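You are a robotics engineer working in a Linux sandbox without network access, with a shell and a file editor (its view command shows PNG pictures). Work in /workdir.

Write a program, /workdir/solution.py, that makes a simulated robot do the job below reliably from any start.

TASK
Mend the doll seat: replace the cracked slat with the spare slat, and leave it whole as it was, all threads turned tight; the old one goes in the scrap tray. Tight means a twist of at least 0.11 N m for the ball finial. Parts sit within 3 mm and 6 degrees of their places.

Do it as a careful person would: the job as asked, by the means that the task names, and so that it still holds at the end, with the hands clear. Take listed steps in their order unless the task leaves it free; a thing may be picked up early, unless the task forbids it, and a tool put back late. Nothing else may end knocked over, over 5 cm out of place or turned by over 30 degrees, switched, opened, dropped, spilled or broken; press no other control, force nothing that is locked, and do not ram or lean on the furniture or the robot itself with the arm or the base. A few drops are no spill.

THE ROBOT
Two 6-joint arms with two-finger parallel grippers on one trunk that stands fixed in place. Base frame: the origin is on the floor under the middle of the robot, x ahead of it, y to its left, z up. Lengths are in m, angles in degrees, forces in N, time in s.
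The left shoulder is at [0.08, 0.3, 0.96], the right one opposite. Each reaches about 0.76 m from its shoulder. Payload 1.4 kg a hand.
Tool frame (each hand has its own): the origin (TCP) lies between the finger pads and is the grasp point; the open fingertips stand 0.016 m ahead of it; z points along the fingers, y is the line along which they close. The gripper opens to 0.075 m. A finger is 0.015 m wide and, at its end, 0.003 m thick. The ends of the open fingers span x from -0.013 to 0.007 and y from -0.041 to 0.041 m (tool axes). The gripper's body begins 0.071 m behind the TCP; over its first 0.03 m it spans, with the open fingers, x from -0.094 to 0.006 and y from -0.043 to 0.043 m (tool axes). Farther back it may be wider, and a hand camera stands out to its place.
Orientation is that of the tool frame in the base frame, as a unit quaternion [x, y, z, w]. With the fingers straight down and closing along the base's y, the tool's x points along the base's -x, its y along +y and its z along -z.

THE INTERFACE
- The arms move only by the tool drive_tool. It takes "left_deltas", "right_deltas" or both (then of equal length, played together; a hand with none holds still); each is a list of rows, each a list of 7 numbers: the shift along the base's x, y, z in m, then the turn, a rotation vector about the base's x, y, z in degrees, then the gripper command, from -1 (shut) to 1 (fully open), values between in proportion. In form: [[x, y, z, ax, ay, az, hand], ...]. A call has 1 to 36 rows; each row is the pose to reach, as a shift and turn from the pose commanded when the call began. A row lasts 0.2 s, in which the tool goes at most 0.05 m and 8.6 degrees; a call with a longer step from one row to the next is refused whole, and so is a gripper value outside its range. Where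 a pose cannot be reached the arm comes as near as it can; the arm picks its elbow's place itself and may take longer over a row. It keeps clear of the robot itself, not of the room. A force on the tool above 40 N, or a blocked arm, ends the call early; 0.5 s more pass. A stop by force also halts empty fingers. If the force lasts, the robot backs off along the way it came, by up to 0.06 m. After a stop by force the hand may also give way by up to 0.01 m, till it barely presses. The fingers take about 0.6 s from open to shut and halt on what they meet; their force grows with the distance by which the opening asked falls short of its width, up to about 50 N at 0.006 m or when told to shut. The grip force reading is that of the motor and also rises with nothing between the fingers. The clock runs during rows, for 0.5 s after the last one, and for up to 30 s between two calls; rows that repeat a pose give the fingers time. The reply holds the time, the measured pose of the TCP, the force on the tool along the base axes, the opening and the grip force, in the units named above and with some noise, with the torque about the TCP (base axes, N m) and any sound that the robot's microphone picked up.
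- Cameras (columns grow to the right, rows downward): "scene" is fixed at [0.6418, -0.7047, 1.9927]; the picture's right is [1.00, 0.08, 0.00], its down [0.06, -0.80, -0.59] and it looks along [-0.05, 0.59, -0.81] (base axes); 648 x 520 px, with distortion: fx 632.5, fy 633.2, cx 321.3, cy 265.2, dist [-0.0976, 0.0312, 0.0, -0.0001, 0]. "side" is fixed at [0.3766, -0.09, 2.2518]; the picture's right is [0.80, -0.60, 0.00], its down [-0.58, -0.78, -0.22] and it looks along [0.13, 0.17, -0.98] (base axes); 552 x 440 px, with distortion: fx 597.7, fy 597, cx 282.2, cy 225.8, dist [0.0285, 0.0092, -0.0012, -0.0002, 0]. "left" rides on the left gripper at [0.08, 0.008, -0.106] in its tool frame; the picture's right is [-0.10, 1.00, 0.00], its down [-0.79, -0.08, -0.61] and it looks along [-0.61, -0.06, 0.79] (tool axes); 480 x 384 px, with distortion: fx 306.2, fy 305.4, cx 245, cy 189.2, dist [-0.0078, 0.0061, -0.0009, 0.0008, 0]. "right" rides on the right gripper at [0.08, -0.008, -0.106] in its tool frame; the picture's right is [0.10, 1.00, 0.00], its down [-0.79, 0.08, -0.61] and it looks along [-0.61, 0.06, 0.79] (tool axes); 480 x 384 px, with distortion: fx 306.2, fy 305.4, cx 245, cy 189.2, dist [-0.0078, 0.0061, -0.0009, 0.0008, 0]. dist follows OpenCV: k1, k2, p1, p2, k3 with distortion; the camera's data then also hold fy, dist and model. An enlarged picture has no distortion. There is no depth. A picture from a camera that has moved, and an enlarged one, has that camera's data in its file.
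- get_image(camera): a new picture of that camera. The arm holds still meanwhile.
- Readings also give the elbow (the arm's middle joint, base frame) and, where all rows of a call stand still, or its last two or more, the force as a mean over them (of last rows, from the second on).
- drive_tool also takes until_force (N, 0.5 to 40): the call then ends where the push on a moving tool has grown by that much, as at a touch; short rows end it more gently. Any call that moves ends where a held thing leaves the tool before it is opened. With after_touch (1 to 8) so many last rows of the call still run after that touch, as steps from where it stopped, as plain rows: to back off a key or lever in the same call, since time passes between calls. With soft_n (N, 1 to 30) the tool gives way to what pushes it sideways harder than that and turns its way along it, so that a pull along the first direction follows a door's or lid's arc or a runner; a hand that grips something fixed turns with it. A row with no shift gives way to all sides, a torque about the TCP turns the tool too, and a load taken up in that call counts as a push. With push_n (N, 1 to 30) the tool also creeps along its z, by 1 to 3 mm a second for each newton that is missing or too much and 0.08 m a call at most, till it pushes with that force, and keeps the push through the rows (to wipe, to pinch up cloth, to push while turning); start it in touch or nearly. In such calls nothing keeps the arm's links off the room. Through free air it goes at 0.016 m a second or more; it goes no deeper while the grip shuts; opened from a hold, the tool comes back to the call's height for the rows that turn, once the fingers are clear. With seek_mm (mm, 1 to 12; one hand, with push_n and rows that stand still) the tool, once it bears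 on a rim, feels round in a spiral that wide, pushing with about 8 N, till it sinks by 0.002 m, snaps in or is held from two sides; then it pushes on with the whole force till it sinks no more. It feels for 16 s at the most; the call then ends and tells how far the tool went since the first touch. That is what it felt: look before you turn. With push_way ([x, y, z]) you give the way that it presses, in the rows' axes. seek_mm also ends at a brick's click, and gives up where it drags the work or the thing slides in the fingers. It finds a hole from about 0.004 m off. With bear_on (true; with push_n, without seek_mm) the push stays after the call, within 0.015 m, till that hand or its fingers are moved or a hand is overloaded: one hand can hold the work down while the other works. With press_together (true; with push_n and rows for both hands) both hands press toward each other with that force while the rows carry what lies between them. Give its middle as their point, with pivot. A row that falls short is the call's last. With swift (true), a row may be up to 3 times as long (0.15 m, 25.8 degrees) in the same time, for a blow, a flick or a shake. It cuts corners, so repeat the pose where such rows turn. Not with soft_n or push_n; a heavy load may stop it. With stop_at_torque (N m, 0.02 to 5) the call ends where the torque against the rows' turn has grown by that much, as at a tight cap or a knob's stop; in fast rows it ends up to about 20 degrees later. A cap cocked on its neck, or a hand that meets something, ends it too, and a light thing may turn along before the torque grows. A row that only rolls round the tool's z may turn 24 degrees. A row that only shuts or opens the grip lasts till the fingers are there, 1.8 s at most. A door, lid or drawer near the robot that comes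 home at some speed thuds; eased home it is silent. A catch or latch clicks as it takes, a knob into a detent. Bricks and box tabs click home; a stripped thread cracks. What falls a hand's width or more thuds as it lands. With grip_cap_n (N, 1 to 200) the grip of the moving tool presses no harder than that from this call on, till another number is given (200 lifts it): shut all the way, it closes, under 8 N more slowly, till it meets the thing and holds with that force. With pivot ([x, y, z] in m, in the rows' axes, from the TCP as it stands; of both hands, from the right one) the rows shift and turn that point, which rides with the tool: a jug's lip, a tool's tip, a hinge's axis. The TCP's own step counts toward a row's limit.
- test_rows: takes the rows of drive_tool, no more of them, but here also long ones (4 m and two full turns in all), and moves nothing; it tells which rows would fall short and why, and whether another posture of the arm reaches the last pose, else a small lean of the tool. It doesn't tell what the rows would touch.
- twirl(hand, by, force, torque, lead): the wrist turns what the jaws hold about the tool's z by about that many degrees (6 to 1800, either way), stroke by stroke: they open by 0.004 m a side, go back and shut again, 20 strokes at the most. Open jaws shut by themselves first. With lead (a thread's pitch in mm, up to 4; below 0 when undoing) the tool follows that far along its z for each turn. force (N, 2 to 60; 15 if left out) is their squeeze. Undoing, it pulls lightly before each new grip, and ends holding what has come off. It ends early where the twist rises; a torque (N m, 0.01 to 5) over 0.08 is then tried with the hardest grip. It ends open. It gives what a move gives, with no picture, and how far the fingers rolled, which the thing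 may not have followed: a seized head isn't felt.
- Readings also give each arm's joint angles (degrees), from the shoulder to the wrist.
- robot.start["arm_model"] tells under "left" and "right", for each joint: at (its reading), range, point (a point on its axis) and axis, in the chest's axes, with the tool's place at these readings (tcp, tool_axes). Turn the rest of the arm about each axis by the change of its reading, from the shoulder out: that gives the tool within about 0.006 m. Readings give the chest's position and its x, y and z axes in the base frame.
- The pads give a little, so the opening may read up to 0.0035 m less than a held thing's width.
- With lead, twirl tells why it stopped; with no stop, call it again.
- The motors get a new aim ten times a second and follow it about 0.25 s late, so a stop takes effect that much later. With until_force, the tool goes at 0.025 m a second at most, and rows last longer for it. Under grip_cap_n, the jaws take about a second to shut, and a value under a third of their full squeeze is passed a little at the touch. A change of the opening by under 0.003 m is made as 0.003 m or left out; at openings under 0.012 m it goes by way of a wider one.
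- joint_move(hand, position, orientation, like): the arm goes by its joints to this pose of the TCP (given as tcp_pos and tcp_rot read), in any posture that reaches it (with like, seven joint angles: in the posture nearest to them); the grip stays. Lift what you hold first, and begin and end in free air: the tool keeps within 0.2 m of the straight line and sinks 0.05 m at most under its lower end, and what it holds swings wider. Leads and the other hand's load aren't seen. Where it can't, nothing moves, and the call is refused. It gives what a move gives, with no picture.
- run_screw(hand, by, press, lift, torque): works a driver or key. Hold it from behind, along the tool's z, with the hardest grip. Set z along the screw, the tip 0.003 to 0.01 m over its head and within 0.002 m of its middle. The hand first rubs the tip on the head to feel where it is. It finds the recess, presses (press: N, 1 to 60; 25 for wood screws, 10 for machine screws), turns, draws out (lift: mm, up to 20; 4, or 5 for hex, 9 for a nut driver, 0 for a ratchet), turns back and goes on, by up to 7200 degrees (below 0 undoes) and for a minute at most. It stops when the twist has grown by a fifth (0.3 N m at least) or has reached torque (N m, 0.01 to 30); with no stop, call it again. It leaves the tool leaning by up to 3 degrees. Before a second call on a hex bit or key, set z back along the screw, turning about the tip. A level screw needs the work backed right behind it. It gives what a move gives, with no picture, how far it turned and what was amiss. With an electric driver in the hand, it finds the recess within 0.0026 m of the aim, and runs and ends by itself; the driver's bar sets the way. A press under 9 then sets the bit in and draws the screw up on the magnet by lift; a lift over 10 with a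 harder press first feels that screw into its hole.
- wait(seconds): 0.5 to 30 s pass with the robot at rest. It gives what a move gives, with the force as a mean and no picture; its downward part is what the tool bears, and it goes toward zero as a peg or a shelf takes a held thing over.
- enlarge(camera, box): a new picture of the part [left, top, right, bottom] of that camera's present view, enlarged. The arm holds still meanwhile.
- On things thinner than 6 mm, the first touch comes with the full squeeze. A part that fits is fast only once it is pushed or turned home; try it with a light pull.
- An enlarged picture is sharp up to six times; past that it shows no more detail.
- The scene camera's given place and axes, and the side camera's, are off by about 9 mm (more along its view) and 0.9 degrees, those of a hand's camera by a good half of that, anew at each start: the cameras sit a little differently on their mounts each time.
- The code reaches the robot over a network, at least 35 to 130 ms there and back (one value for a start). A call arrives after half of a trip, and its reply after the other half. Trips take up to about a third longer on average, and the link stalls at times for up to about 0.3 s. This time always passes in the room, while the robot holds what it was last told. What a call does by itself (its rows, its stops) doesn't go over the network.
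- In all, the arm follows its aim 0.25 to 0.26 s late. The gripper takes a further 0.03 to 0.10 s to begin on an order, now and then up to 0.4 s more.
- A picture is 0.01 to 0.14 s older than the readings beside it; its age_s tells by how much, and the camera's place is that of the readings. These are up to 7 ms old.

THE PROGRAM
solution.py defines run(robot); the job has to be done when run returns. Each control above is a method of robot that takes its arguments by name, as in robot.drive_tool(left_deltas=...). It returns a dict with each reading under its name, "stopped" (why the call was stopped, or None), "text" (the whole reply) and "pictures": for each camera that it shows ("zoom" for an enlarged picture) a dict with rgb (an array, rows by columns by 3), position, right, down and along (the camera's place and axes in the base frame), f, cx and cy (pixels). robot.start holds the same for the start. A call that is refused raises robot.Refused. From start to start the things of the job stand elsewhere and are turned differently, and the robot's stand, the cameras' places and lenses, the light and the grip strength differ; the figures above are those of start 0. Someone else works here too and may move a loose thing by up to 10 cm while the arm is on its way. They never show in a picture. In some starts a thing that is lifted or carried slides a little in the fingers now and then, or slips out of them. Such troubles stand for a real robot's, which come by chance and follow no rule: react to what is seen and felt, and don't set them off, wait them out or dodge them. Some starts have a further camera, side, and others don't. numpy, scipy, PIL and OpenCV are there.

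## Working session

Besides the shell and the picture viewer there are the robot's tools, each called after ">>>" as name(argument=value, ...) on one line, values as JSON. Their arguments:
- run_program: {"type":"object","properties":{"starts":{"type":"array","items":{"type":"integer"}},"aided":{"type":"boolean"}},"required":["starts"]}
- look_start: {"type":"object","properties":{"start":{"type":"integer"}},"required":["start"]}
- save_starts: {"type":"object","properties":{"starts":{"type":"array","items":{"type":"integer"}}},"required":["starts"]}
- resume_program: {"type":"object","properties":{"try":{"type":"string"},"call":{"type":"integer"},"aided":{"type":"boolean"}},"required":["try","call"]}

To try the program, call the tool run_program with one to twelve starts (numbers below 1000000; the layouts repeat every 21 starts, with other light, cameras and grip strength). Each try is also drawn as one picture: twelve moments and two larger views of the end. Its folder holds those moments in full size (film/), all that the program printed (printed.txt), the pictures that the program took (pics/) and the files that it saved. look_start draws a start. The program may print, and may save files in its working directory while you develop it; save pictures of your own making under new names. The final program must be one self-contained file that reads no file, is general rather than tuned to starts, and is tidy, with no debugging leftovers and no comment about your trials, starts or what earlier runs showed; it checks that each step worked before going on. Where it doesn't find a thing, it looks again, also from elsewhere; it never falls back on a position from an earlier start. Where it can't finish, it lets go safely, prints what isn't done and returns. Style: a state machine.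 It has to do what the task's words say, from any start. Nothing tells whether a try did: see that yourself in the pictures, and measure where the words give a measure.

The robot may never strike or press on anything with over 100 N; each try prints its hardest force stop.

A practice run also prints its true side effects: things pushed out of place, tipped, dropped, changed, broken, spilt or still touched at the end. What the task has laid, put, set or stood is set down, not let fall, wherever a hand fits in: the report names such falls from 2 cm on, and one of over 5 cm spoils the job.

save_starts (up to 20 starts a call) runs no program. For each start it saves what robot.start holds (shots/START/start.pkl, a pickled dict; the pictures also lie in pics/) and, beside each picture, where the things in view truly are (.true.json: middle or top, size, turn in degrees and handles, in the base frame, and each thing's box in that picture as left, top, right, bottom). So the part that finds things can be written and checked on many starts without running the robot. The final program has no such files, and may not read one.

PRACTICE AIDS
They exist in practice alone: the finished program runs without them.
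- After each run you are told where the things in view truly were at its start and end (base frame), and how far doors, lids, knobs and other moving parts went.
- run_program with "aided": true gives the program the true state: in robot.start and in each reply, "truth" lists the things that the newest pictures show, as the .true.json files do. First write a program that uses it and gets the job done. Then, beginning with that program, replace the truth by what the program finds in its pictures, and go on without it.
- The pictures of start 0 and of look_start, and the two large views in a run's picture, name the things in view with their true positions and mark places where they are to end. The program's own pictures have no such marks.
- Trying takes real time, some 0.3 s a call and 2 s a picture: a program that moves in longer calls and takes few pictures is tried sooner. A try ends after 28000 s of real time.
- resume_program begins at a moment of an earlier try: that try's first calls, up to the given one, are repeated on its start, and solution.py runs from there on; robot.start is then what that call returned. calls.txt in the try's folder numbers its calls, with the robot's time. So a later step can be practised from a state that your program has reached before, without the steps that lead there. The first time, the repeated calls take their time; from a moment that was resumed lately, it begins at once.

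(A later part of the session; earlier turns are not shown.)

```bash
cd /workdir/dev; cat p6_work.py | sed -n 400,800p
```

```text
        self.arm.move(raised(self.arm.tool, 0.03), speed=0.04)
        fit = self.measure(self.load)
        if self.load.kind is FINIALS:
            self.scene.orient(self.load, fit)

    def set_down(self, part, place):
        """Put the part in the hand at this place and let go of it."""
        arm, stand = self.arm, self.scene.stand
        local = inverse(stand.world) @ place
        drop, tolerance = (0.007, 2.5 * MM) if self.scene.on_stand(place) else (0.018, 7 * MM)

        def poised():
            return self.swing(part, min(part.world[2, 3] - place[2, 3], drop + 2 * MM)) @ stand.world @ raised(local, drop)

        self.travel(lambda: self.tool_for(part, stand.world @ raised(local, 0.03)), stand)
        self.measure(part)
        arm.move(self.tool_for(part, poised()), speed=0.03)
        self.look()
        self.align(part, poised, tolerance, part.kind.reach, rise=12 * MM)
        arm.touch_down()
        self.look()
        note("down", mmdeg(gap(stand.world @ local, part.world))); tr(arm.link, part.name[-4:])  # dev
        if part.world[2, 3] - place[2, 3] > 0.018:
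            raise Trouble(f"something is in the way of the {part.name}")
        arm.believe(raised(arm.tool, place[2, 3] - part.world[2, 3]), arm.joints())
        arm.body.place(arm.tool)
        self.let_go(part, self.scene.put_aside)

    def let_go(self, part, settle):
        """Open, rise off the part and see that it stays."""
        arm = self.arm
        arm.set_opening(arm.opening + MARGIN + 1.5 * MM)
        settle(part)
        self.focus = part.landmark
        arm.move(self.leaned(raised(arm.tool, 0.03)), speed=0.06)
        if not part.unsure:
            self.look()

    def lower_and_open(self, part):
        """Put the part down beside the stand, or in the tray, by touch alone."""
        arm, scene = self.arm, self.scene
        spot = carry(scene.stand.world, [0, 0.2, 0]) if arm.side == "left" else scene.tray.world[:3, 3]
        above = pose(spot, (turn(z=azimuth(arm, spot) + 180 - heading(arm.tool)) @ arm.tool)[:3, :3])
        self.fly(above)
        arm.move(self.leaned(above, TABLE + 0.045), speed=0.05)
        arm.touch_down(12)
        arm.set_opening(arm.opening + MARGIN)
        scene.lose(part)

    def lay_in_tray(self, slat):
        """Set the slat in the hand down in the tray, whichever way up it is held."""
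        arm, scene, tray = self.arm, self.scene, self.scene.tray
        rests = np.eye(4), UPSIDE_DOWN, slat.kind.lying, slat.kind.lying @ turn(z=180)
        rest = max(rests, key=lambda frame: tilt(frame @ slat.grip))

        def tool(place, height):
            return self.leaned(self.tool_for(slat, tray.world @ place), TABLE + height)

        def room(place):
            try:
                space = scene.clearance(tool(place, 0.016), slat.width(slat.grip) + MARGIN, [(slat, slat.grip)])
                in_view = arm.sees(tool(place, 0.05), tray.world[:3, 3])
            except Trouble:
                return -1.0
            return min(space, 0.012) + 0.008 * in_view - 0.1 * np.linalg.norm(place[:2, 3])

        out = turn(z=azimuth(arm, tray.world[:3, 3]) - heading(tray.world))
        spots = product((0, 0.02), (-0.015, 0, 0.015), (-105, -90, -75, -30, 0, 30, 75, 90, 105, 150, 180, 210))
        place = max((out @ shift(-back, side) @ turn(z=yaw) @ rest for back, side, yaw in spots), key=room)
        note("tray place", mmdeg(gap(rest, place)), room(place))  # dev
        self.travel(lambda: tool(place, 0.05), tray)
        self.measure(slat)
        arm.move(tool(place, 0.012), speed=0.04)
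        arm.touch_down()
        self.look()
        tr(arm.link, "crack")  # dev
        x, y, z = carry(inverse(tray.world) @ slat.world, [0, 0, 0.017])
        if abs(x) > 0.06 or abs(y) > 0.05 or z > 0.04:
            raise Trouble(f"the {slat.name} is not down in the tray")
        arm.set_opening(arm.opening + MARGIN + 4 * MM)
        slat.hang(SCRAPPED, None, None)
        arm.move(arm.tool @ shift(z=-0.015), self.leaned(raised(arm.tool @ shift(z=-0.03), 0.05)), speed=0.05)

    def take_over(self, part, grip):
        """Grip the part that the other hand holds out."""
        arm, self.focus = self.arm, part
        arm.set_opening(part.width(grip) + 2 * MARGIN)
        self.fly(part.world @ grip @ shift(z=-0.08))
        self.look(blur=24.0)
        for distance in (0.04, 0.0):
            arm.move(part.world @ grip @ shift(z=-distance), speed=0.05)
            self.look()
        self.align(arm.body, lambda: part.world @ grip, 3 * MM, rise=2.5 * MM)
        self.clasp(part, grip)
        self.look()
        self.hold(part)

    def withdraw(self):
        """Open the empty hand a little more, back it off whatever it is near and take it to its rest."""
        arm = self.arm
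        arm.set_opening(arm.opening + MARGIN * (1.0 if tilt(arm.tool) > 130 else 1.8))
        arm.move(self.leaned(arm.tool @ shift(z=-0.06)), speed=0.06)
        self.rest()

    def slide_seat(self, place):
        """Take the seat by its top rail and slide it to this place."""
        arm, scene, rail = self.arm, self.scene, self.scene.rail
        frames = [rail.world, place @ rail.home]
        grips = [grip for grip in SEAT_GRIPS if self.suits(rail, grip, frames[:1])]
        if not grips:
            raise Trouble("the seat is out of reach")
        self.close_on(rail, max(grips, key=lambda grip: min(EASY, self.reach(grip, frames))))
        riding = inverse(arm.tool) @ scene.seat.world
        arm.move(raised(place @ inverse(riding), 1 * MM), speed=0.02)
        arm.relax()
        now = arm.tool @ riding
        scene.seat.place(on_table(*now[:2, 3], heading(now)), sigma=scene.seat.sigma)
        self.let_go(rail, scene.put_home)
        tr(arm.link, "frame")  # dev

    # ---- looking the seat over

    def face_seat(self, choice):
        """Look at the seat's back from one of the sides that the arm reaches; gives the fit with an enlargement."""
        arm, seat = self.arm, self.scene.seat
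        middle = shift(*carry(seat.world, [0, 0, 0.118]))
        tools = [middle @ fingers_down(heading(seat.world) + side + askew, 25) @ shift(0.017, 0, -0.15)
                 for askew in (0, -20, 20, -35, 35) for side in (-90, 90)]
        tools = [tool for tool in tools if arm.room(tool) > 8] or tools
        self.focus = seat
        self.fly(tools[choice % len(tools)])
        self.look(blur=16.0)
        return self.look((seat, (0, 0, 0.118), 2.5))

    # ---- putting parts into the seat

    def enter(self, part, home):
        """Start the bar in the hand into its grooves or on to its studs."""
        arm, scene, kind = self.arm, self.scene, part.kind
        away = turn(z=180 * (part.grip[0, 0] > 0))
        clear = STUD_TOP - kind.entry + 0.007

        def over(height, cocked=np.eye(4)):
            frame = raised(home, kind.entry + height - home[2, 3])
            return scene.seat.world @ frame @ away @ cocked @ inverse(away)

        def ends():
            """How high over the entry the part's two ends are."""
            return carry(inverse(over(0)) @ part.world, [(-kind.reach, 0, 0), (kind.reach, 0, 0)])[:, 2]

        def poised(x, y):
            return self.swing(part, ends().min()) @ over(0.003, shift(x * MM, y * MM) @ kind.lead)

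        self.travel(lambda: self.tool_for(part, over(clear + 0.007)), scene.seat)
        self.measure(part)
        for offset in kind.offsets:
            self.align(part, lambda: over(clear), 1.5 * MM, kind.reach, rise=3 * MM)
            arm.move(self.tool_for(part, over(0.004, kind.lead)), speed=0.02)
            self.measure(part)
            self.align(part, partial(poised, *offset), 0.3 * MM, kind.reach, self.details(part))
            push = np.zeros(6)
            if kind is SLATS:
                arm.sink(ends().min() + 4.5 * MM)
                self.measure(part)
                note("half", mmdeg(gap(over(0), part.world)), ends() * 1e3); tr(arm.link, part.name[-4:], "frame")  # dev
                push = self.wrist_step(part, np.r_[(part.world @ away)[:3, 0] * 5 * MM, 0, 0, 0])
            arm.sink(ends().max() + 7 * MM, push)
            self.measure(part)
            note("sunk", offset, mmdeg(gap(np.eye(4), inverse(over(0) @ away) @ part.world @ away)), ends() * 1e3); tr(arm.link, part.name[-4:], "frame")  # dev
            if ends().max() < -3.5 * MM:
                return
            arm.move(raised(arm.tool, 0.008), speed=0.02)
            arm.move(self.tool_for(part, over(clear)), speed=0.02)
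            self.measure(part)
        raise Trouble(f"the {part.name} does not go in")

    def perch(self, finial, home):
        """Set the finial on its stud: each time that it lands on the stud's tip, see how far off it is and hop over."""
        arm, scene, landings, sights = self.arm, self.scene, [], []
        away = turn(z=heading(finial.grip) + 180)

        def over(height):
            return scene.seat.world @ raised(home, STUD_TOP + height - home[2, 3]) @ away

        def poised():
            return self.swing(finial, 0.007) @ over(0.008) @ shift(0, 2 * MM) @ inverse(away)

        self.travel(lambda: self.tool_for(finial, raised(poised(), 0.008)), scene.seat)
        self.measure(finial)
        self.align(finial, poised, 1.2 * MM, rise=2.5 * MM)
        for _ in range(7):
            arm.touch_down()
            self.measure(finial)
            eye, foot = carry(inverse(over(0)), [carry(arm.body.world, arm.mount[:3, 3]), finial.world[:3, 3]])
            slant = (foot - eye)[:2] / (eye - foot)[2]
            landings.append(arm.joints())
            sights.append(foot[:2] + slant * foot[2])
            levels = np.array([carry(arm.forward(angles)[0], finial.local[:3, 3])[2] for angles in landings])
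            depths = np.maximum(np.percentile(levels, 80) - levels, 0)
            spots = sights + depths[:, None] * slant
            aim = likely_stud(spots, depths, slant[0])
            note("PECK", foot * 1e3, "spot", spots[-1] * 1e3, "cot %.2f drop %.2f" % (slant[0], 1e3 * depths[-1]), "next", aim * 1e3); tr(arm.link, "finial", "frame")  # dev
            caught = len(sights) > 2 and np.ptp(sights[-3:], axis=0).max() < 0.5 * MM and sights[-1][0] < -2 * MM * slant[0]
            if abs(foot[1]) < 1.2 * MM and (caught or depths[-1] > 1.8 * MM):
                return
            arm.nudge(np.eye(6)[1] * 4.5 * MM / arm.jacobian(finial.world[:3, 3])[2, 1])
            arm.nudge(self.wrist_step(finial, np.r_[over(0)[:3, :2] @ (aim - spots[-1]), 0, 0, 0]))
        raise Trouble(f"the {finial.name} does not go on its stud")

    def slide_home(self, part, home):
        """Lower the entered part to its place and let go of it."""
        arm, scene = self.arm, self.scene
        stalls = 0
        while (height := scene.on_seat(part)[2, 3]) > home[2, 3] + 7 * MM:
            step = min(0.03, height - home[2, 3] - 2 * MM)
            self.glide(part, home, height - step, stalls > 0)
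            self.look(blur=10.0)
            note("home", mmdeg(gap(home, scene.on_seat(part)))); tr(arm.link, part.name[-4:], "frame")  # dev
            if height - scene.on_seat(part)[2, 3] < step / 4:
                stalls += 1
                if stalls > 2:
                    raise Trouble(f"the {part.name} sticks on its way down")
                arm.move(raised(arm.tool, 0.005), speed=0.02)
                self.measure(part)
        arm.touch_down()
        self.look()
        note("home", mmdeg(gap(home, scene.on_seat(part)))); tr(arm.link, part.name[-4:], "frame")  # dev
        if scene.on_seat(part)[2, 3] - home[2, 3] > 8 * MM:
            raise Trouble(f"the {part.name} sticks short of its place")
        self.let_go(part, scene.put_home)

    # ---- threads

    def sweep(self, finial):
        """The pitch of the hand that gives the longest stroke round this finial, with the stroke's two headings."""
        arm, seat, best = self.arm, self.scene.seat.world, None
        frames = [shift(*raised(seat @ finial.home, rise)[:3, 3]) for rise in (0, 0.018)]
        middle = azimuth(arm, frames[0][:3, 3])
        for pitch in (0, 10, 20, 30, 36):
            half = 0
            while half < 85 and all(arm.at_ease(frame @ ball_grip(middle + side * (half + 5), pitch))
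                                    for frame in frames for side in (-1, 0, 1)):
                half += 5
            if best is None or half > best[0] + 5:
                best = half, pitch
            if half >= 80:
                break
        return best[1], middle - best[0], middle + best[0]

    def surround(self, finial, sense):
        """Bring the open fingers about the ball, ready for a stroke in this sense; gives the stroke's angle."""
        arm, scene = self.arm, self.scene
        pitch, *ends = self.sweep(finial)
        if ends[1] - ends[0] < 30:
            raise Trouble(f"the {finial.name} is out of reach")
        yaw = ends[0] if sense > 0 else ends[1]

        def round_ball(angle):
            return shift(*finial.world[:3, 3]) @ ball_grip(angle, pitch)

        if np.linalg.norm(arm.tool[:3, 3] - carry(finial.world, BALL)) > 0.02:
            arm.set_opening(0.04)
            self.travel(lambda: raised(round_ball(yaw), 0.03), scene.seat)
        else:
            arm.set_opening(0.037)
            out = azimuth(arm, finial.world[:3, 3])
            now = out + wrap(heading(arm.tool) + 180 - out)
            arm.move(*map(round_ball, np.linspace(now, yaw, int(abs(now - yaw) / 7.4) + 2)[1:]))
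            self.look()
        self.align(arm.body, lambda: round_ball(yaw), 2.0 * MM, rise=3.0 * MM)
        note("height", round(finial.local[2, 3] * 1e3, 2), round(finial.undone * 1e3, 2), pitch, round(ends[1] - ends[0])); tr(arm.link, "finial", "frame")  # dev
        return sense * (ends[1] - ends[0])

    def stroke(self, finial, angle, force):
        """Grip the finial for a turn, which also draws the seat back if it has wandered."""
        self.clasp(finial, np.eye(4), force)
        pull = (carry(self.scene.work_place, finial.home[:3, 3]) - finial.world[:3, 3]) * [1, 1, 0]
        length = np.clip(np.linalg.norm(pull) - 2.5 * MM, 0, (6 if 1 * MM < finial.undone < THREAD - 1.5 * MM else 3) * MM)
        length *= finial.undone > 0.3 * MM
        return Stroke(self.arm, carry(finial.world, BALL), angle, pull * length / (np.linalg.norm(pull) + 1e-9))

    def turned(self, finial, angle):
        """Book a turn of the finial along its thread."""
        finial.undone += PITCH * angle / 360
        lowest = finial.home[2, 3]
        self.scene.put_home(finial, np.clip(finial.local[2, 3] + PITCH * angle / 360, lowest, lowest + THREAD))

    def unscrew(self, finial):
        """Turn the finial off its stud; ends with it in the hand."""
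        for _ in range(100):
            angle = self.surround(finial, 1)
            still_on = 360 * (THREAD - 0.22 * MM - finial.undone) / PITCH
            if 15 < still_on < angle < still_on + 100:
                angle = still_on
            stroke = self.stroke(finial, angle, HARD if finial.tight else GENTLE)
            if finial.tight:
                stroke.advance(0.5, PRESS)
                stroke.advance(20, PRESS)
                finial.tight = False
            stroke.advance(angle, 2, ease=True)
            self.turned(finial, stroke.done)
            if finial.undone > THREAD - 0.5 * MM and self.comes_off(finial):
                return self.clasp(finial, finial.grip)
            finial.tight = finial.undone > THREAD + 0.2 * MM
            if finial.undone > 1.7 * THREAD:
                break
        finial.undone = THREAD / 2
        raise Trouble(f"the {finial.name} does not come off")

    def comes_off(self, finial):
        """Whether the gripped finial is off its thread; if it may be, a small lift shows whether the seat stays behind."""
        arm, scene, lowest = self.arm, self.scene, finial.home[2, 3]
        self.look()
        before, begin = finial.local[2, 3], arm.tool
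        for _ in range(2):
            self.measure(finial)
        seen = scene.on_seat(finial)[2, 3] - lowest
        aside = (finial.world[:3, 3] - carry(scene.seat.world, finial.home[:3, 3])) @ (arm.tool @ arm.mount)[:3, 0]
        note("seen", round(finial.undone * 1e3, 2), mmdeg(gap(finial.home, scene.on_seat(finial)))[:3], round(aside * 1e3, 1)); tr(arm.link, "finial", "frame")  # dev
        if finial.undone > THREAD - 0.18 * MM or seen > THREAD + 2.2 * MM or abs(aside) > 1.6 * MM:
            arm.move(raised(arm.tool, 0.008), speed=0.02)
            height = scene.apart(finial, self.look(*self.details(finial), blur=12.0))[2, 3] - lowest
            note("lift", round(height * 1e3, 1)); tr(arm.link, "finial", "frame")  # dev
            if height > min(seen + 3 * MM, THREAD + 5 * MM):
                return True
            arm.move(begin, speed=0.02)
        scene.put_home(finial, before)
        return False

    def start_thread(self, finial):
        """Give the entered finial its first turn before the fingers leave it."""
        self.scene.put_home(finial, finial.home[2, 3] + THREAD)
        finial.undone = THREAD
        _, *ends = self.sweep(finial)
        stroke = self.stroke(finial, ends[0] - ends[1], GENTLE)
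        stroke.advance(ends[1] - ends[0], 4, ease=True)
        self.turned(finial, stroke.done)
        if self.comes_off(finial):
            raise Trouble(f"the {finial.name} has not caught on its thread")

    def screw(self, finial):
        """Turn the finial down its stud till it is tight, and leave it."""
        while finial.undone > 1.0 * MM:
            angle = max(self.surround(finial, -1), -360 * (finial.undone - 0.9 * MM) / PITCH)
            stroke = self.stroke(finial, angle, GENTLE)
            stroke.advance(angle, 4, ease=True)
            self.turned(finial, stroke.done)
        angles, idle = self.idle_twist(finial)
        while not finial.tight:
            if finial.undone < -4 * MM:
                raise Trouble(f"the {finial.name} does not get tight")
            stroke, felt = self.stroke(finial, self.surround(finial, -1), HARD), [0.0]
            while not stroke.finished and not finial.tight:
                twist = stroke.advance(np.clip((TIGHT - felt[-1]) / THREAD_RATE * 0.7, 2.5, 12), PRESS)
                felt.append(twist - np.interp(-stroke.done, angles, idle))
                finial.tight = min(felt[-2:]) > 0.85 * TIGHT and felt[-1] > TIGHT
            note("felt", round(stroke.done), np.array(felt[1:]))  # dev
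            self.arm.relax()
            self.turned(finial, stroke.done)
        self.let_go(finial, self.scene.put_home)
        tr(self.arm.link, "finial", "frame")  # dev

    def idle_twist(self, finial):
        """What the wrist's own friction reads along a stroke with open fingers, by angle."""
        angle = self.surround(finial, -1)
        stroke, readings = Stroke(self.arm, carry(finial.world, BALL), angle, np.zeros(3)), []
        while not stroke.finished:
            twist = stroke.advance(12, 0)
            readings.append((-stroke.done, twist))
        note("idle", np.array(readings)[:, 1])  # dev
        return np.transpose(readings)
```

```bash
cd /workdir/dev; cat mk.sh e26.py xdev.py dbg.py; ls ../runs/063_start38 | grep cp_ | tr '\n' ' '; echo; ls ../runs/063_start36 | grep cp_ | tr '\n' ' '; grep -n "STEP\|==\|CP" ../runs/063_start36/log.txt | head -60
```

```text
#!/bin/bash
# ./mk.sh files... ; CP=run:start:call embeds a checkpoint
cd /workdir/dev; cat p1_geom.py p2_shapes.py dims.py p3_vision.py p4_arm.py p5_scene.py p6_work.py p7_job.py dbg.py xdev.py "$@" > ../solution.py
if [ -n "$CP" ]; then IFS=: read r s n <<<"$CP"; echo "CP_N=$n;CP='$(base64 -w0 ../runs/${r}_start$s/cp_$n.pkl)'" >> ../solution.py; else echo "CP=None" >> ../solution.py; fi
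python3 -m py_compile ../solution.py
def run(robot): drive(robot)
import pickle,io,base64,time,traceback
np.set_printoptions(precision=2,suppress=True,linewidth=200)
def mmdeg(e): return np.r_[e[:3]*1e3,e[3:]/DEG].round(2)
NOW=[0];SHOT=[0];DRAW=[True];PROF={}
def log(*a):
    with open('log.txt','a') as f: print(*a,file=f)
def note(*a): log(f'{NOW[0]:.0f}',*a)
def show(fit,scene,arm):
    SHOT[0]+=1;n=arm.link.robot.n
    if DRAW[0]:
        ims=[cv2.resize(draw(fit,v,1),(480,384)) for v in fit.views];cv2.imwrite(f'f{n:04d}.jpg',np.hstack(ims))
    names=[('seat',scene.seat),('stand',scene.stand),('tray',scene.tray)]+[(p.name.replace(' ','')[:6],p) for p in scene.parts]
    S=[(k,*fit.support(b)) for k,b in names]
    log(f'      look#{n}',(arm.error/DEG).round(1),'seat',(scene.seat.world[:2,3]*1e3).round(),round(heading(scene.seat.world)),' '.join(f'{k}:{a}/{b}' for k,a,b in S if b))
def rep(tag,a): log(tag,NOW[0],a.side,(a.tool[:3,3]*1e3).round(1),'F',a.reading('force'),'M',a.reading('moment'),'op',a.opening,a.reading('grasp_force'))
def keep(name,arm,box=None):
    p=arm.link.picture(arm.side,box)
    pickle.dump(dict(pic=dict(p),tool=arm.tool,mount=arm.mount,opening=arm.opening,neutral=arm.neutral,read={k:v for k,v in arm.link.readings.items() if k not in('pictures','text')}),open(name+'.pkl','wb'))
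    cv2.imwrite(name+'.png',p['rgb'][...,::-1])
def szoom(link,name,P,half=54,cam='scene'):
    p=link.robot.get_image(camera=cam)['pictures'][cam]
    L=carry(inverse(camera_pose(p)),P);u,v=L[:2]/L[2]*p['f']+[p['cx'],p['cy']];h,w=p['rgb'].shape[:2];hv=half*h/w
    u=np.clip(u,half,w-half);v=np.clip(v,hv,h-hv);z=link.picture(cam,[u-half,v-hv,u+half,v+hv]);cv2.imwrite(name+'.png',z['rgb'][...,::-1])
def _names(): return {id(v):k for k,v in globals().items() if isinstance(v,type) and v.__module__==Body.__module__ or k in('FRAME','STAND','TRAY','SLATS','RAILS','FINIALS')}
class Wrap:
    def __init__(s,r,n=0): s.r=r;s.n=n;s.start=r.start;s.Refused=r.Refused;s.truth=[];s.seen=[]
    def __getattr__(s,k):
        def f(**a):
            s.n+=1;t=time.time();drop=k=='drive_tool' and inject(a);r=getattr(s.r,k)(**a)
            if drop: r=dict(r,stopped='the held thing left the tool (injected)')
            e=PROF.setdefault(k,[0,0]);e[0]+=1;e[1]=round(e[1]+time.time()-t,1)
            NOW[0]=r.get('time_s',NOW[0])
            if k=='get_image': s.truth=r.get('truth',[]);s.seen+=[t for t in s.truth if 'centre' in t]
            for key in r:
                if key not in KEYS and r[key] is not None and not key.startswith(('left_','right_')) and not any(w in key for w in('joints allow','taken','every row','times;')): log('   REPLY',s.n,key,str(r[key])[:200])
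            return r
        return f
KEYS={'time_s','pictures','text','truth','chest position','chest axes'}
def checkpoint(job,tag=''):
    N=_names();rb=job.link.robot
    class P(pickle.Pickler):
        def persistent_id(s,o): return 'robot' if o is rb else N.get(id(o))
    job.link.readings={k:v for k,v in job.link.readings.items() if k!='pictures'}
    with open(f'cp_{rb.n}.pkl','wb') as f: P(f).dump(job)
    log(f'## cp {rb.n} {tag} t={job.link.readings["time_s"]}')
def restore(robot):
    rb=Wrap(robot,CP_N)
    class U(pickle.Unpickler):
        def persistent_load(s,k): return rb if k=='robot' else globals()[k]
    j=U(io.BytesIO(base64.b64decode(CP))).load();return patch(j)
def patch(j):
    s=j.scene
    for a in s.arms: a.__dict__.setdefault('usual',(a.error,a.offset))
    for t in (s.seat,s.stand,s.tray,*s.parts):
        if not hasattr(t,'stray'): t.last_seen,t.stray=t.world[:2,3],(0.2 if j.seat_place is not None else np.inf)
    for p in s.parts:
        p.__dict__.setdefault('unsure',False);p.shape=p.kind.shape
    return j
def dumpviews(arm,shots):
    checkpoint(JOB[0],'views');pickle.dump(([(s.arm.side,s.angles,s.opening,dict(s.picture)) for s in shots],arm.link.robot.truth),open(f'views_{arm.link.robot.n}.pkl','wb'))
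def tr(link,*names):
    near=np.array(link.readings['left_tcp_pos'])
    r=[(t['name'][:7],*(np.array(t['centre'])*1e3).round().astype(int).tolist(),t['yaw'],t['tilt']) for t in link.robot.truth if any(n in t['name'] for n in names) and 'centre' in t and 'stand' not in t['name'] and ('slat' not in names or np.linalg.norm(t['centre']-near)<.06 or 'frame' in t['name'])]
    if r: log('      truth',*r)


JOB=[None];STEP=['',0];DROPS=[];UNTIL=None
def inject(a):
    j=JOB[0]
    if not j or not DROPS: return False
    for w in (j.left,j.right):
        rows=a.get(w.arm.side+'_deltas')
        if rows and w.load and len(rows)>=4 and np.linalg.norm(rows[-1][:3])>.01 and rows[0][6]<-.99:
            STEP[1]+=1
            for d in DROPS:
                if d[0] in STEP[0] and d[1]==STEP[1]:
                    DROPS.remove(d);k=min(max(1,int(len(rows)*d[2])),28);op=2*(w.arm.opening+.012)/.075-1
                    a[w.arm.side+'_deltas']=rows[:k]+[rows[k-1][:6]+[op]]*4+[rows[k-1][:6]+[-1.0]]*3
                    log('DROP',d,w.load.name,(w.arm.tool[:3,3]*1e3).round(),(np.array(rows[k-1][:3])*1e3).round());return True
    return False
def dumpshots(job,shots):
    rb=job.link.robot;T={}
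    for t in rb.seen: T[(t['name'],*np.round(np.array(t['centre'])*200))]=t
    checkpoint(job,'shots')
    pickle.dump(([(s.arm.side,s.angles,s.opening,dict(s.picture)) for s in shots],list(T.values())),open(f'shots_{rb.n}.pkl','wb'))
    if job.seat_place is not None: log('      truth',*[(t['name'][:7],*(np.array(t['centre'])*1e3).round().astype(int).tolist(),t['yaw'],t['tilt']) for t in T.values() if t['centre'][2]<.8 and t['tilt']>5])
def stop_here(job,step):
    tag=step[0].__name__+' '+' '.join(getattr(a,'name','') for a in step[1:])
    if UNTIL and UNTIL in tag: return True
    JOB[0]=job;STEP[:]=tag,0;job.link.robot.seen=[];checkpoint(job,tag)
def drive(robot,until=None,job=None):
    global UNTIL
    UNTIL=until or UNTIL
    j=job or (restore(robot) if CP else Job(Wrap(robot)))
    try: j.run()
    except Exception as e:
        log('EXC',traceback.format_exc()[-1500:]);print('EXC',repr(e)[:200])
        return None
    checkpoint(j,'end');log(PROF);return j
def draw(fit,view,scale=2,maps=False):
    im=view.rgb
    if maps: im=np.dstack([view.maps[RED]+view.maps[WOOD],view.maps[GREEN]+view.maps[WOOD]*.6,view.maps[IVORY]*.6])*255
    im=cv2.resize(im.clip(0,255).astype(np.uint8)[...,::-1],None,fx=scale,fy=scale,interpolation=cv2.INTER_CUBIC)
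    for o in (fit.outlines if fit else []):
        if o.view is not view: continue
        P=(view.project(carry(o.body.world,o.points))+.5)*scale-.5;m,s=o.pull(1.0)
        for p,k,b in zip(P,s,o.border):
            cv2.circle(im,tuple((p*8).round().astype(int)),8,((0,255,0) if b else (255,255,0)) if k>.5 else (0,0,255),-1,cv2.LINE_AA,3)
    if view.screens:
        g=np.stack(np.meshgrid(np.arange(0,view.size[0],3),np.arange(0,view.size[1],3)),-1)
        m=(view.cast([],g.reshape(-1,2))[1]==HAND).reshape(g.shape[:2]).astype(np.uint8)
        for c in cv2.findContours(m,cv2.RETR_LIST,cv2.CHAIN_APPROX_NONE)[0]: cv2.polylines(im,[(c*3*scale).astype(np.int32)],True,(255,0,255),1)
    return im
cp_0.pkl cp_1022.pkl cp_1073.pkl cp_1134.pkl cp_1142.pkl cp_1195.pkl cp_1211.pkl cp_1219.pkl cp_1227.pkl cp_1235.pkl cp_1267.pkl cp_242.pkl cp_261.pkl cp_34.pkl cp_376.pkl cp_39.pkl cp_403.pkl cp_421.pkl cp_440.pkl cp_460.pkl cp_480.pkl cp_496.pkl cp_517.pkl cp_535.pkl cp_557.pkl cp_574.pkl cp_602.pkl cp_704.pkl cp_730.pkl cp_77.pkl cp_902.pkl cp_931.pkl cp_998.pkl 
cp_0.pkl cp_1019.pkl cp_1064.pkl cp_1101.pkl cp_1169.pkl cp_1354.pkl cp_1362.pkl cp_1415.pkl cp_1441.pkl cp_1462.pkl cp_1501.pkl cp_156.pkl cp_1648.pkl cp_1674.pkl cp_1681.pkl cp_181.pkl cp_34.pkl cp_39.pkl cp_390.pkl cp_416.pkl cp_435.pkl cp_454.pkl cp_468.pkl cp_487.pkl cp_510.pkl cp_530.pkl cp_555.pkl cp_623.pkl cp_640.pkl cp_682.pkl cp_818.pkl cp_833.pkl cp_899.pkl cp_928.pkl cp_981.pkl 
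```

```bash
cd /workdir/dev; cat p7_job.py
```

```text
# ---------------------------------------------------------------- the job

# Where the hands look from: bearing and distance from the shoulder, height, heading of the camera.
LEFT_VIEWS = [(40, 0.34, 0.98, 0), (38, 0.33, 1.02, -95), (20, 0.28, 1.03, -55), (-20, 0.27, 1.03, 0),
              (-15, 0.30, 1.02, 95), (20, 0.36, 1.02, 110)]
MORE_LEFT_VIEWS = [(35, 0.42, 1.03, 60), (30, 0.50, 1.05, -70), (5, 0.42, 1.05, 10), (-20, 0.50, 1.05, 80),
                   (-35, 0.38, 1.03, -20), (-30, 0.33, 1.0, -130)]
RIGHT_VIEWS = [(30, 0.42, 1.0, 10), (20, 0.36, 1.0, 0), (35, 0.42, 1.0, 30), (15, 0.38, 1.0, 50)]
MORE_RIGHT_VIEWS = [(5, 0.42, 1.05, -10), (40, 0.48, 1.05, 70), (45, 0.48, 1.05, -20)]
LEFT_REST, RIGHT_REST = (40, 0.34, 1.0, 0), (0, 0.3, 1.0, 0)
MOST_FAILURES, MOST_VISITS = 5, 12


def pick(options, choice):
    """One of the first few options, another for each new attempt; None if there are none."""
    options = list(islice(options, choice + 1))
    return options[choice % len(options)] if options else None


class Job:
    """The state machine: what is known of the parts decides which state comes next."""

    def __init__(self, robot):
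        self.link = Link(robot)
        self.scene = Scene([Arm(self.link, side) for side in ("left", "right")])
        self.left, self.right = (Worker(arm, self.scene, rest) for arm, rest in zip(self.scene.arms, (LEFT_REST, RIGHT_REST)))
        self.cracked = self.seat_place = None
        self.upset = self.inspected = False
        self.failures, self.visits, self.attempt = Counter(), Counter(), 0

    def run(self):
        while (step := self.next_step()) and self.failures[step] < MOST_FAILURES and self.visits[step] < MOST_VISITS:
            if stop_here(self, step): return  # dev
            self.perform(step)
        if step:
            self.give_up()
        left_over = self.left_over()
        print("Not done: " + "; ".join(left_over) if left_over else "Done: the seat is mended.")

    def perform(self, step):
        """Go through one state; trouble in it leads to recover, and then to another attempt."""
        state, *arguments = step
        self.attempt = self.failures[step]
        self.scene.leeway = 6 * MM * self.attempt
        self.visits[step] += 1
        try:
            state(*arguments)
            del self.failures[step]
        except (Trouble, np.linalg.LinAlgError) as trouble:
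            print(f"{state.__name__}: {trouble}")
            log("TROUBLE", NOW[0], state.__name__, repr(trouble)[:150], [f.name for f in traceback.extract_tb(trouble.__traceback__)][1:])  # dev
            self.failures[step] += 1
            self.upset = True
            if isinstance(trouble, Missing) and trouble.thing.status != HELD:
                self.scene.lose(trouble.thing)

    def next_step(self):
        """The state that is due, with the part that it is about; None once all is done."""
        scene = self.scene
        if self.upset:
            return self.recover,
        if scene.lost:
            return self.search, scene.lost[0]
        if self.cracked is None:
            return self.find_crack,
        for worker in (self.left, self.right):
            if worker.load:
                return self.state_for_load(worker), worker.load
        if scene.work_place is None:
            return self.draw_near,
        if self.cracked.status != SCRAPPED:
            for part in [*self.in_the_way(), self.cracked]:
                if part.status == SEATED:
                    return self.remove, part
            return self.fetch, self.cracked
        if to_do := self.to_do():
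            part, seated = to_do[0], [other for other in self.order() if other.status == SEATED]
            if part.kind is FINIALS:
                return self.tighten if part in seated else self.fetch, part
            return (self.remove, seated[-1]) if seated and seated[-1] in to_do else (self.fetch, part)
        if self.displaced():
            return self.put_back,
        return None if self.inspected else (self.inspect,)

    def state_for_load(self, worker):
        """What is to be done with the part in this hand."""
        part = worker.load
        if worker is self.right:
            return self.scrap if part is self.cracked else self.hand_over
        if part.kind is not FINIALS and by_edges(part.grip):
            return self.hand_over if part.grip[2, 1] > 0 else self.park
        if part is self.cracked:
            return self.hand_over
        due = self.cracked.status == SCRAPPED and part is self.to_do()[0]
        return self.fit if due and worker.home_for(part) is not None else self.park

    def order(self):
        """The parts of the mended seat in the order in which they go in."""
        scene = self.scene
        return [*(scene.spare if slat is self.cracked else slat for slat in scene.slats), scene.rail, *scene.finials[::-1]]

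    def to_do(self):
        """The same, from the first that is not yet in its place."""
        return list(dropwhile(lambda part: part.at_home and part.tight, self.order()))

    def in_the_way(self):
        """The parts that must come off before the cracked slat, in that order."""
        scene = self.scene
        return [*scene.finials, scene.rail, *scene.slats[:scene.slats.index(self.cracked):-1]]

    def displaced(self):
        """Whether the seat stands well off the place where it was found."""
        miss = gap(self.scene.seat.world @ shift(*SEAT_MIDDLE), self.seat_place @ shift(*SEAT_MIDDLE))
        return np.linalg.norm(miss[:2]) > 0.028 or abs(miss[5]) > 16 * DEG

    def left_over(self):
        """What is not done, in words."""
        if self.cracked is None:
            return ["the cracked slat has not been found, so the seat is as it was"]
        parts = [part for part in self.scene.parts if part is not self.cracked]
        return (["the cracked slat is not in the scrap tray"] * (self.cracked.status != SCRAPPED)
                + [f"the {part.name} is not in its place" for part in parts if not part.at_home]
                + [f"the {part.name} is not tight" for part in parts if not part.tight]
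                + ["the seat is not back where it stood"] * bool(self.displaced()))

    # ---- states

    def search(self, _):
        """Look over the table with both hands for whatever has no known place; from more sides on a new attempt."""
        scene, first = self.scene, self.seat_place is None
        more = self.attempt > 0 or not first
        left = self.left.tour(LEFT_VIEWS + MORE_LEFT_VIEWS * more)
        self.left.rest()
        right = self.right.tour(RIGHT_VIEWS + MORE_RIGHT_VIEWS * (self.attempt > 0))
        self.right.rest()
        dumpshots(self, left + right)  # dev
        for shots in (left, right):
            if first and not shots[0].arm.calibrated:
                shots[0].arm.calibrate(shots)
        seat_lost = not scene.seat.known
        for thing, shots in ((scene.stand, left), (scene.seat, left), (scene.tray, right)):
            if not thing.known and not scene.find(thing, shots if first and not more else left + right):
                raise Missing(thing)
        if scene.stand.world[:2, 1] @ (scene.stand.world[:2, 3] - self.left.arm.chain.points[0][:2]) < 0:
            scene.stand.place(scene.stand.local @ turn(z=180), sigma=scene.stand.sigma)
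        if first:
            for blur in (20.0, 10.0):
                scene.adjust(left + right, blur)
            scene.finials.sort(key=lambda part: np.linalg.norm(part.world[:3, 3] - self.left.arm.chain.points[0]))
            self.seat_place = scene.seat.world
            scene.spare.last_seen, scene.spare.stray = scene.stand.world[:2, 3], 0.16
        elif seat_lost:
            scene.work_place = None
        for part in scene.lost:
            if not scene.find_part(part, left + right):
                raise Missing(part)

    def find_crack(self):
        """See which slat has a line across its face."""
        scene = self.scene
        view = self.left.face_seat(self.attempt).views[-1]
        scores = [blemish(view, slat) for slat in scene.slats]
        note("crack", np.array(scores))  # dev
        if max(scores) < (3 - 0.4 * self.attempt) * sorted(scores)[-2]:
            raise Trouble("no slat is plainly cracked")
        self.cracked = scene.slats[int(np.argmax(scores))]
        self.cracked.name, scene.spare.home = "cracked slat", self.cracked.home

    def draw_near(self):
        """Bring the seat within easy reach."""
        scene = self.scene
        place = self.left.work_place()
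        if scene.rail.at_home and not np.allclose(place, scene.seat.world):
            self.left.slide_seat(place)
        scene.work_place = scene.seat.world

    def remove(self, part):
        """Take a part off the seat."""
        if part.kind is FINIALS:
            self.left.unscrew(part)
        else:
            grip = pick(self.left.seat_grips(part, part.home), self.attempt)
            if grip is None:
                raise Trouble(f"the {part.name} is out of reach")
            self.left.take(part, grip)
        self.left.draw_out(part)

    def park(self, part):
        """Set the part in the left hand aside."""
        place = pick(self.left.free_places(part), 3 * self.attempt)
        if place is None:
            raise Trouble(f"there is no room for the {part.name}")
        note("place", mmdeg(gap(np.eye(4), inverse(self.scene.stand.world) @ place)))  # dev
        self.left.set_down(part, place)

    def fetch(self, part):
        """Pick a part up from the table, by a grip that serves for the next step if there is one."""
        if part.unsure:
            self.left.examine(part)
        left, right, frame = self.left, self.right, part.world
        good, makeshift = left.table_grips(part, frame)
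        options = [*product([left], good), *product([left], makeshift)]
        if part.kind is not FINIALS and not upright(frame):
            options = [*product([right], good + makeshift * (part is self.cracked)), *options]
        elif part is self.cracked:
            options = [*product([right], part.kind.grips), *options]
        option = pick((option for option in options if option[0].lifts(part, option[1], frame)), self.attempt)
        if option is None:
            raise Trouble(f"the {part.name} is out of reach")
        worker, grip = option
        note("fetch by", worker.arm.side, mmdeg(gap(fingers_down(), grip)))  # dev
        if worker is right:
            left.rest()
        worker.take(part, grip)
        worker.lift()

    def fit(self, part):
        """Put the part in the left hand into the seat."""
        home = self.left.home_for(part)
        if part.kind is FINIALS:
            self.left.perch(part, home)
            self.left.start_thread(part)
        else:
            self.left.enter(part, home)
            self.left.slide_home(part, home)

    def tighten(self, finial):
        self.left.screw(finial)

    def hand_over(self, part):
        """Pass a slat or the rail, held flat between the shoulders, to the other hand."""
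        giver, taker = (self.left, self.right) if self.left.load else (self.right, self.left)
        giver.focus = part
        giver.fly(self.meeting(part, giver, taker)[0] @ part.grip)
        giver.measure(part)
        taker.take_over(part, self.meeting(part, giver, taker)[1])
        giver.withdraw()
        taker.measure(part)
        taker.arm.forget(1.0)

    def meeting(self, part, giver, taker):
        """A pose of the part, over the table if that can be, and a grip on it for the hand that takes it."""
        grips = part.kind.under if taker is self.right else taker.table_grips(part, np.eye(4))[0] + part.kind.grips
        hand = hand_bodies(part.grip, part.width(part.grip) + 2 * MARGIN)
        grips = [grip for grip in grips if clearance(hand_bodies(grip, part.width(grip) + 2 * MARGIN), hand) > 6 * MM]
        between = (self.scene.seat.world[:2, 3] + self.scene.tray.world[:2, 3]) / 2
        spots = [share * between + (1 - share) * np.array([0.4, 0]) for share in (0.7, 0.35, 0)]
        rolls = (-90,) if not by_edges(part.grip) else (-125, -110) if giver is self.left else (-55, -70)
        frames = [shift(*spot, 1.1) @ turn(z=yaw) @ turn(x=roll) @ turn(z=sense)
                  for spot in spots for roll in rolls for yaw in (0, 15, -15) for sense in (0, 180)]

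        def ease(option):
            frame, grip = option
            return min(EASY, *(worker.arm.room(frame @ tool @ shift(z=-back))
                               for worker, tool in ((giver, part.grip), (taker, grip)) for back in (0, 0.08)))

        options = [(frame, grip) for grip in grips for frame in frames]
        best = next((option for option in options if ease(option) >= EASY), None) or max(options, key=ease, default=None)
        if best is None or ease(best) < 3:
            raise Trouble(f"the hands find no way to pass the {part.name}")
        return best

    def scrap(self, slat):
        """Set the cracked slat down in the tray."""
        self.right.lay_in_tray(slat)
        self.right.rest()

    def put_back(self):
        """Slide the seat back to where it was found."""
        self.left.slide_seat(self.seat_place)

    def inspect(self):
        """See that every part is down in its place, and take the hands clear."""
        for part in self.order():
            part.place(part.home, part.parent, spread(1, 1, 3, 1, 1, 1))
        fit = self.left.face_seat(self.attempt)
        note("inspect", [(part.name[:6], *fit.support(part), float(mmdeg(gap(part.home, part.local))[2])) for part in self.order()])  # dev
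        for part in self.order():
            found, expected = fit.support(part)
            if found < 0.4 * expected - 4 or part.local[2, 3] - part.home[2, 3] > 4.5 * MM:
                raise Missing(part, "in its place")
            self.scene.put_home(part)
        self.left.rest()
        self.inspected = True

    def recover(self):
        """After trouble: see what the hands still hold, and get them clear of the seat and of each other."""
        scene = self.scene
        for worker in (self.left, self.right):
            if worker.load:
                worker.arm.close(HARD)
                if worker.has_slipped():
                    scene.lose(worker.load)
            if not worker.load:
                worker.withdraw()
                worker.arm.forget(1.0)
        part = self.left.load
        if part and scene.engaged(part):
            self.left.focus = scene.seat
            if self.attempt < 2:
                self.left.measure(part)
                self.left.draw_out(part)
            else:
                self.left.let_go(part, partial(scene.put_home, height=scene.on_seat(part)[2, 3]))
        self.upset = False

    def give_up(self):
        """Set down whatever the hands hold and take them clear."""
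        for worker, state in ((self.left, self.park), (self.right, self.scrap)):
            self.perform((self.recover,))
            for last_resort in (state, worker.lower_and_open):
                if worker.load:
                    self.perform((last_resort, worker.load))
        self.perform((self.recover,))


def run(robot):
    Job(robot).run()
```

```bash
cd /workdir/runs; grep -n "## cp\|felt\|idle\|TROUBLE" 063_start36/log.txt | tail -32; for s in 3 12 20 11 37 38 41 42 43; do echo $s; grep "felt" 063_start$s/log.txt; done; cat ../dev/dims.py | head -70
```

```text
438:## cp 682 fit spare slat t=1104.3
497:## cp 818 fetch middle slat t=1230.2
506:## cp 833 fit middle slat t=1247.6
543:## cp 899 fetch top slat t=1315.8
556:## cp 928 fit top slat t=1345.4
586:## cp 981 fetch top rail t=1402.3
603:## cp 1019 fit top rail t=1439.0
629:## cp 1064 fetch left finial t=1484.8
646:## cp 1101 fit left finial t=1520.3
677:## cp 1169 tighten left finial t=1586.4
764:1836 idle [0.17 0.11 0.11 0.09 0.15 0.13 0.12 0.13]
769:1855 felt -90 [ 0.    0.04  0.05  0.02  0.06  0.01 -0.03 -0.01 -0.05]
774:1876 felt -90 [-0.03  0.04  0.02  0.02  0.05 -0.07  0.   -0.02 -0.06]
779:1897 felt -90 [-0.03  0.03  0.05  0.04  0.03 -0.06 -0.02 -0.02 -0.07]
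784:1926 felt -90 [-0.02  0.01  0.1   0.1   0.19  0.16  0.15  0.13  0.1   0.09  0.13  0.12  0.14  0.2   0.19  0.16  0.08]
786:TROUBLE 1932.4 tighten Missing('the seat is not to be seen') ['tighten', 'screw', 'surround', 'look', 'look']
787:## cp 1354 recover  t=1932.4
788:## cp 1362 search seat t=1948.9
789:## cp 1415 shots t=2030.7
792:## cp 1415 draw_near  t=2030.7
793:## cp 1415 tighten left finial t=2030.7
801:2058 idle [0.14 0.15 0.13 0.14 0.13 0.16 0.12 0.12]
806:2068 felt -14 [0.23 0.24]
809:## cp 1441 fetch right finial t=2072.2
820:## cp 1462 fit right finial t=2093.8
843:## cp 1501 tighten right finial t=2135.4
894:2341 idle [0.06 0.08 0.08 0.06 0.09 0.1  0.11 0.09 0.11 0.11 0.05 0.11 0.06 0.05 0.1 ]
901:2380 felt -170 [ 0.04  0.07  0.07  0.06  0.07  0.07  0.05  0.04  0.04  0.01  0.04 -0.05 -0.03  0.03 -0.02 -0.    0.03 -0.04]
908:2416 felt -149 [ 0.02  0.03  0.05  0.07  0.08  0.04  0.04  0.04  0.01 -0.01  0.01  0.03  0.04  0.2   0.18  0.12  0.15  0.19  0.23]
911:## cp 1648 put_back  t=2420.6
926:## cp 1674 inspect  t=2449.6
930:## cp 1681 end t=2463.9
3
1818 felt -110 [-0.01  0.07  0.05  0.04  0.06  0.04 -0.02  0.04 -0.01  0.02 -0.01 -0.03]
1844 felt -110 [ 0.03  0.04  0.06  0.03  0.04  0.05  0.02  0.03 -0.01  0.01  0.01 -0.05]
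1877 felt -110 [ 0.    0.02  0.03  0.    0.05  0.03  0.01 -0.01  0.03  0.11  0.15  0.04]
1896 felt -14 [0.19 0.24]
2204 felt -170 [ 0.07  0.04  0.03  0.04  0.06  0.09  0.    0.    0.01  0.02 -0.07 -0.01  0.01  0.03  0.03 -0.03 -0.02]
2241 felt -161 [ 0.04  0.04  0.02  0.08  0.05  0.07  0.04  0.02  0.03  0.01 -0.04  0.    0.05 -0.04  0.1   0.16  0.16  0.24  0.23]
12
1907 felt -90 [ 0.01  0.02  0.01  0.07  0.05  0.03 -0.01  0.05  0.08  0.03]
1930 felt -90 [0.04 0.01 0.03 0.02 0.05 0.01 0.02 0.05 0.02 0.01]
1953 felt -90 [0.02 0.02 0.02 0.05 0.04 0.04 0.03 0.02 0.06 0.02]
1968 felt -32 [0.07 0.07 0.15 0.23 0.24]
2293 felt -170 [-0.02 -0.03 -0.02 -0.02 -0.   -0.02  0.04  0.04  0.02  0.04  0.03  0.01  0.03  0.04  0.04  0.01  0.03]
2335 felt -152 [-0.03 -0.03  0.03  0.02  0.01  0.02  0.   -0.02  0.02  0.01  0.03  0.12  0.15  0.17  0.18  0.14  0.21  0.19  0.25]
20
1823 felt -110 [-0.02  0.01  0.05 -0.01 -0.02 -0.06  0.04  0.01 -0.01  0.  ]
1847 felt -110 [ 0.03  0.05  0.03 -0.01 -0.04 -0.01  0.02  0.04  0.01  0.02  0.05]
1874 felt -107 [ 0.01  0.02  0.03  0.01  0.01 -0.07 -0.    0.07  0.12  0.2   0.2   0.2   0.25]
2178 felt -170 [ 0.04  0.07 -0.    0.01  0.04  0.06  0.07  0.07  0.03 -0.01  0.02  0.05  0.04 -0.02  0.03 -0.03 -0.02  0.04]
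2210 felt -145 [0.04 0.03 0.02 0.01 0.05 0.05 0.03 0.03 0.06 0.05 0.03 0.01 0.02 0.07 0.18 0.23]
11
1818 felt -110 [ 0.1   0.05  0.04 -0.02  0.01  0.01  0.03 -0.04  0.03  0.02  0.04]
1842 felt -110 [ 0.09  0.05  0.07  0.01 -0.02  0.    0.02 -0.    0.01 -0.02 -0.03]
1866 felt -110 [ 0.09  0.05  0.04  0.02 -0.02  0.04  0.01 -0.    0.02  0.15  0.02  0.19]
1878 felt -14 [0.35 0.38]
2239 felt -170 [ 0.03  0.02  0.03  0.01  0.01 -0.    0.01  0.    0.04  0.01  0.01  0.03  0.04  0.04  0.05  0.02 -0.02]
2278 felt -149 [ 0.06  0.04  0.05  0.03  0.07 -0.    0.03 -0.02  0.    0.03  0.03 -0.    0.01  0.13  0.18  0.2   0.22]
37
1826 felt -130 [ 0.03  0.02  0.04  0.04  0.01  0.02  0.02  0.04  0.01  0.03 -0.01  0.03 -0.01]
1852 felt -110 [ 0.02 -0.02  0.01  0.01  0.05 -0.    0.02  0.01  0.05  0.   -0.02]
1877 felt -82 [ 0.   -0.04  0.03  0.01  0.07  0.13  0.2   0.11  0.19  0.17  0.21  0.29]
2166 felt -170 [ 0.04  0.05  0.03  0.    0.03  0.05  0.05  0.05 -0.    0.04  0.02  0.    0.01  0.03  0.03  0.01  0.06  0.01]
2199 felt -153 [ 0.04  0.    0.    0.04  0.01  0.08  0.03  0.02  0.02  0.04  0.01 -0.03  0.01  0.11  0.18  0.19  0.22]
38
41
2013 felt -120 [ 0.11  0.04  0.01  0.05  0.02  0.01  0.03 -0.   -0.03  0.    0.05  0.01  0.03]
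2040 felt -120 [ 0.04  0.01  0.03  0.01  0.01 -0.01  0.01 -0.02  0.02  0.01  0.02  0.01]
2072 felt -88 [0.09 0.05 0.04 0.03 0.03 0.13 0.19 0.17 0.14 0.08 0.21 0.17 0.16 0.24 0.2  0.3 ]
2414 felt -170 [ 0.04  0.07  0.05  0.   -0.    0.05  0.02  0.01 -0.01 -0.03  0.01 -0.02  0.    0.    0.01 -0.06  0.04]
2452 felt -149 [ 0.03  0.04  0.03  0.02  0.    0.   -0.01  0.02 -0.02  0.04  0.01  0.04  0.17  0.15  0.19  0.16  0.22  0.24]
42
2163 felt -130 [ 0.07  0.06  0.06  0.01 -0.01  0.02  0.06  0.09  0.02  0.02  0.01  0.05  0.03  0.01]
2193 felt -130 [ 0.08  0.06 -0.01 -0.    0.03  0.06  0.09  0.08  0.09  0.05  0.03  0.02  0.02  0.04  0.04]
2213 felt -63 [ 0.09  0.07  0.04 -0.01  0.02  0.13  0.22  0.26]
2513 felt -170 [-0.02 -0.02 -0.02 -0.02 -0.02  0.   -0.04  0.03  0.03  0.   -0.02 -0.02  0.04  0.06 -0.    0.  ]
2553 felt -170 [ 0.    0.03 -0.01 -0.02 -0.03 -0.02 -0.   -0.01  0.03  0.04  0.02  0.07  0.11  0.2   0.2   0.16  0.19  0.14  0.19  0.15  0.2   0.16  0.17]
2568 felt -16 [0.17 0.19 0.35]
43
2089 felt -80 [0.05 0.02 0.03 0.06 0.05 0.06 0.08 0.07 0.08 0.08]
2111 felt -80 [0.06 0.03 0.04 0.04 0.04 0.02 0.06 0.04 0.07]
2134 felt -80 [0.02 0.01 0.06 0.05 0.03 0.05 0.06 0.05 0.09]
2156 felt -80 [0.03 0.02 0.04 0.05 0.05 0.01 0.07 0.16 0.23 0.22]
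2502 felt -170 [-0.01  0.03  0.04  0.    0.03  0.01  0.    0.   -0.   -0.01  0.03  0.03  0.02  0.02  0.05  0.01  0.04]
2534 felt -143 [ 0.    0.04  0.01  0.01  0.02  0.01  0.01 -0.02 -0.01  0.01  0.04  0.04  0.17  0.2   0.3 ]

def seat_frame():
    """The seat without its loose parts. Origin: on the table between the posts; y points to the back."""
    solids = [block((-82, 82), (-131, 13), (52, 64), WOOD, 1.0)]
    for side in (-1, 1):
        solids += [block((side * 66, side * 80), (-10.9, 10.9), (62, 166), GREEN),
                   block((side * 58.1, side * 80), (-10.9, 10.9), (0, 54), GREEN),
                   turned([(3, 165), (3, 189)], STEEL, x=side * 72, sides=12)]
        solids += [block((side * 58.1, side * 66), (lip * 4.6, lip * 10.9), (62, 166), GREEN) for lip in (-1, 1)]
    return solids


def top_rail():
    bar = [(i * x, k * y, z) for i, k, z in product((-1, 1), (-1, 1), (0, 14)) for x, y in ((84, 9), (82, 11))]
    crest = plate([(41.5 * x, 33 - 19 * x * x) for x in np.linspace(-1, 1, 13)], 4, GREEN)
    return [Solid(bar, GREEN), crest] + [turned([(3.6, 13.9), (3.6, 14.03)], HOLE, x=x) for x in (-72, 72)]


def back_slat():
    tabs = [block((side * 57.7, side * 65.5), (-4, 4), (0, 34), GREEN) for side in (-1, 1)]
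    cuts = np.linspace(-1, 1, 7)
    return tabs + [plate([(57.7 * x, z) for x in ends for z in (8.7, 29.5 - 5.1 * x * x)], 4, GREEN)
                   for ends in zip(cuts, cuts[1:])]


def ball_finial():
    ball = [(11.95 * np.sin(a), 19.1 - 11.95 * np.cos(a)) for a in np.linspace(0.3, np.pi - 0.1, 12)]
    profiles = ball, [(7.9, 0), (7.9, 4.4), (6, 5.9)], [(6, 4.4), (6, 10)]
    return [turned(profile, IVORY) for profile in profiles] + [turned([(3.3, -0.03), (3.3, 0.1)], HOLE, sides=12)]


def slat_stand():
    ridges = [block((-72, 72), (slot + side * 4.6, slot + side * 12.5), (8, 21), WOOD)
              for slot in (-90, -30, 30, 90) for side in (-1, 1)]
    return [block((-110, 110), (-140, 140), (0, 9), WOOD)] + ridges


def scrap_tray():
    solids = [block((-100, 100), (-75, 75), (0, 4), RED)]
    for side in (-1, 1):
        solids += [block((side * 97, side * 100), (-75, 75), (0, 35), RED),
                   block((-100, 100), (side * 72, side * 75), (0, 35), RED)]
    return solids


def finger(side):
    """One finger in tool axes, with its pad at y = 0."""
    sections = [(16.5, -6, 3.5), (-8, -25, 8), (-36, -49, 15.5), (-48, -68, 19), (-55, -95, 21), (-72, -95, 25)]
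    rings = [[(x, side * y, z) for x in (back, 7) for y in (-0.3, thickness)] for z, back, thickness in sections]
    return [Solid(lower + upper, HAND) for lower, upper in zip(rings, rings[1:])]


FRAME, STAND, TRAY = seat_frame(), slat_stand(), scrap_tray()
FINGERS = {side: finger(side) for side in (-1, 1)}
PALM = [block((-94, 9), (-45, 45), (-110, -64), HAND)]
WRIST = [block((9, 70), (-20, 20), (-130, -112), HAND), block((70, 106), (-27, 27), (-136, -97), HAND),
         turned([(32, -110), (32, -135)], HAND, x=-44, sides=8), turned([(62, -135), (62, -215)], HAND, x=-44, sides=8)]
FOREARM = [turned([(85, -130), (85, -215)], HAND, x=-44, sides=12)]
UNDER_SEAT = [block((-80, 80), (-129, 11), (0, 58), WOOD)]
TRUNK = [block((-100, 140), (-450, 450), (840, 920), HAND)]
OFF_TABLE = [block((-300, -170), (170, 600), (0, 500), UNKNOWN)]     # past the table's end, seen from the slat stand
```

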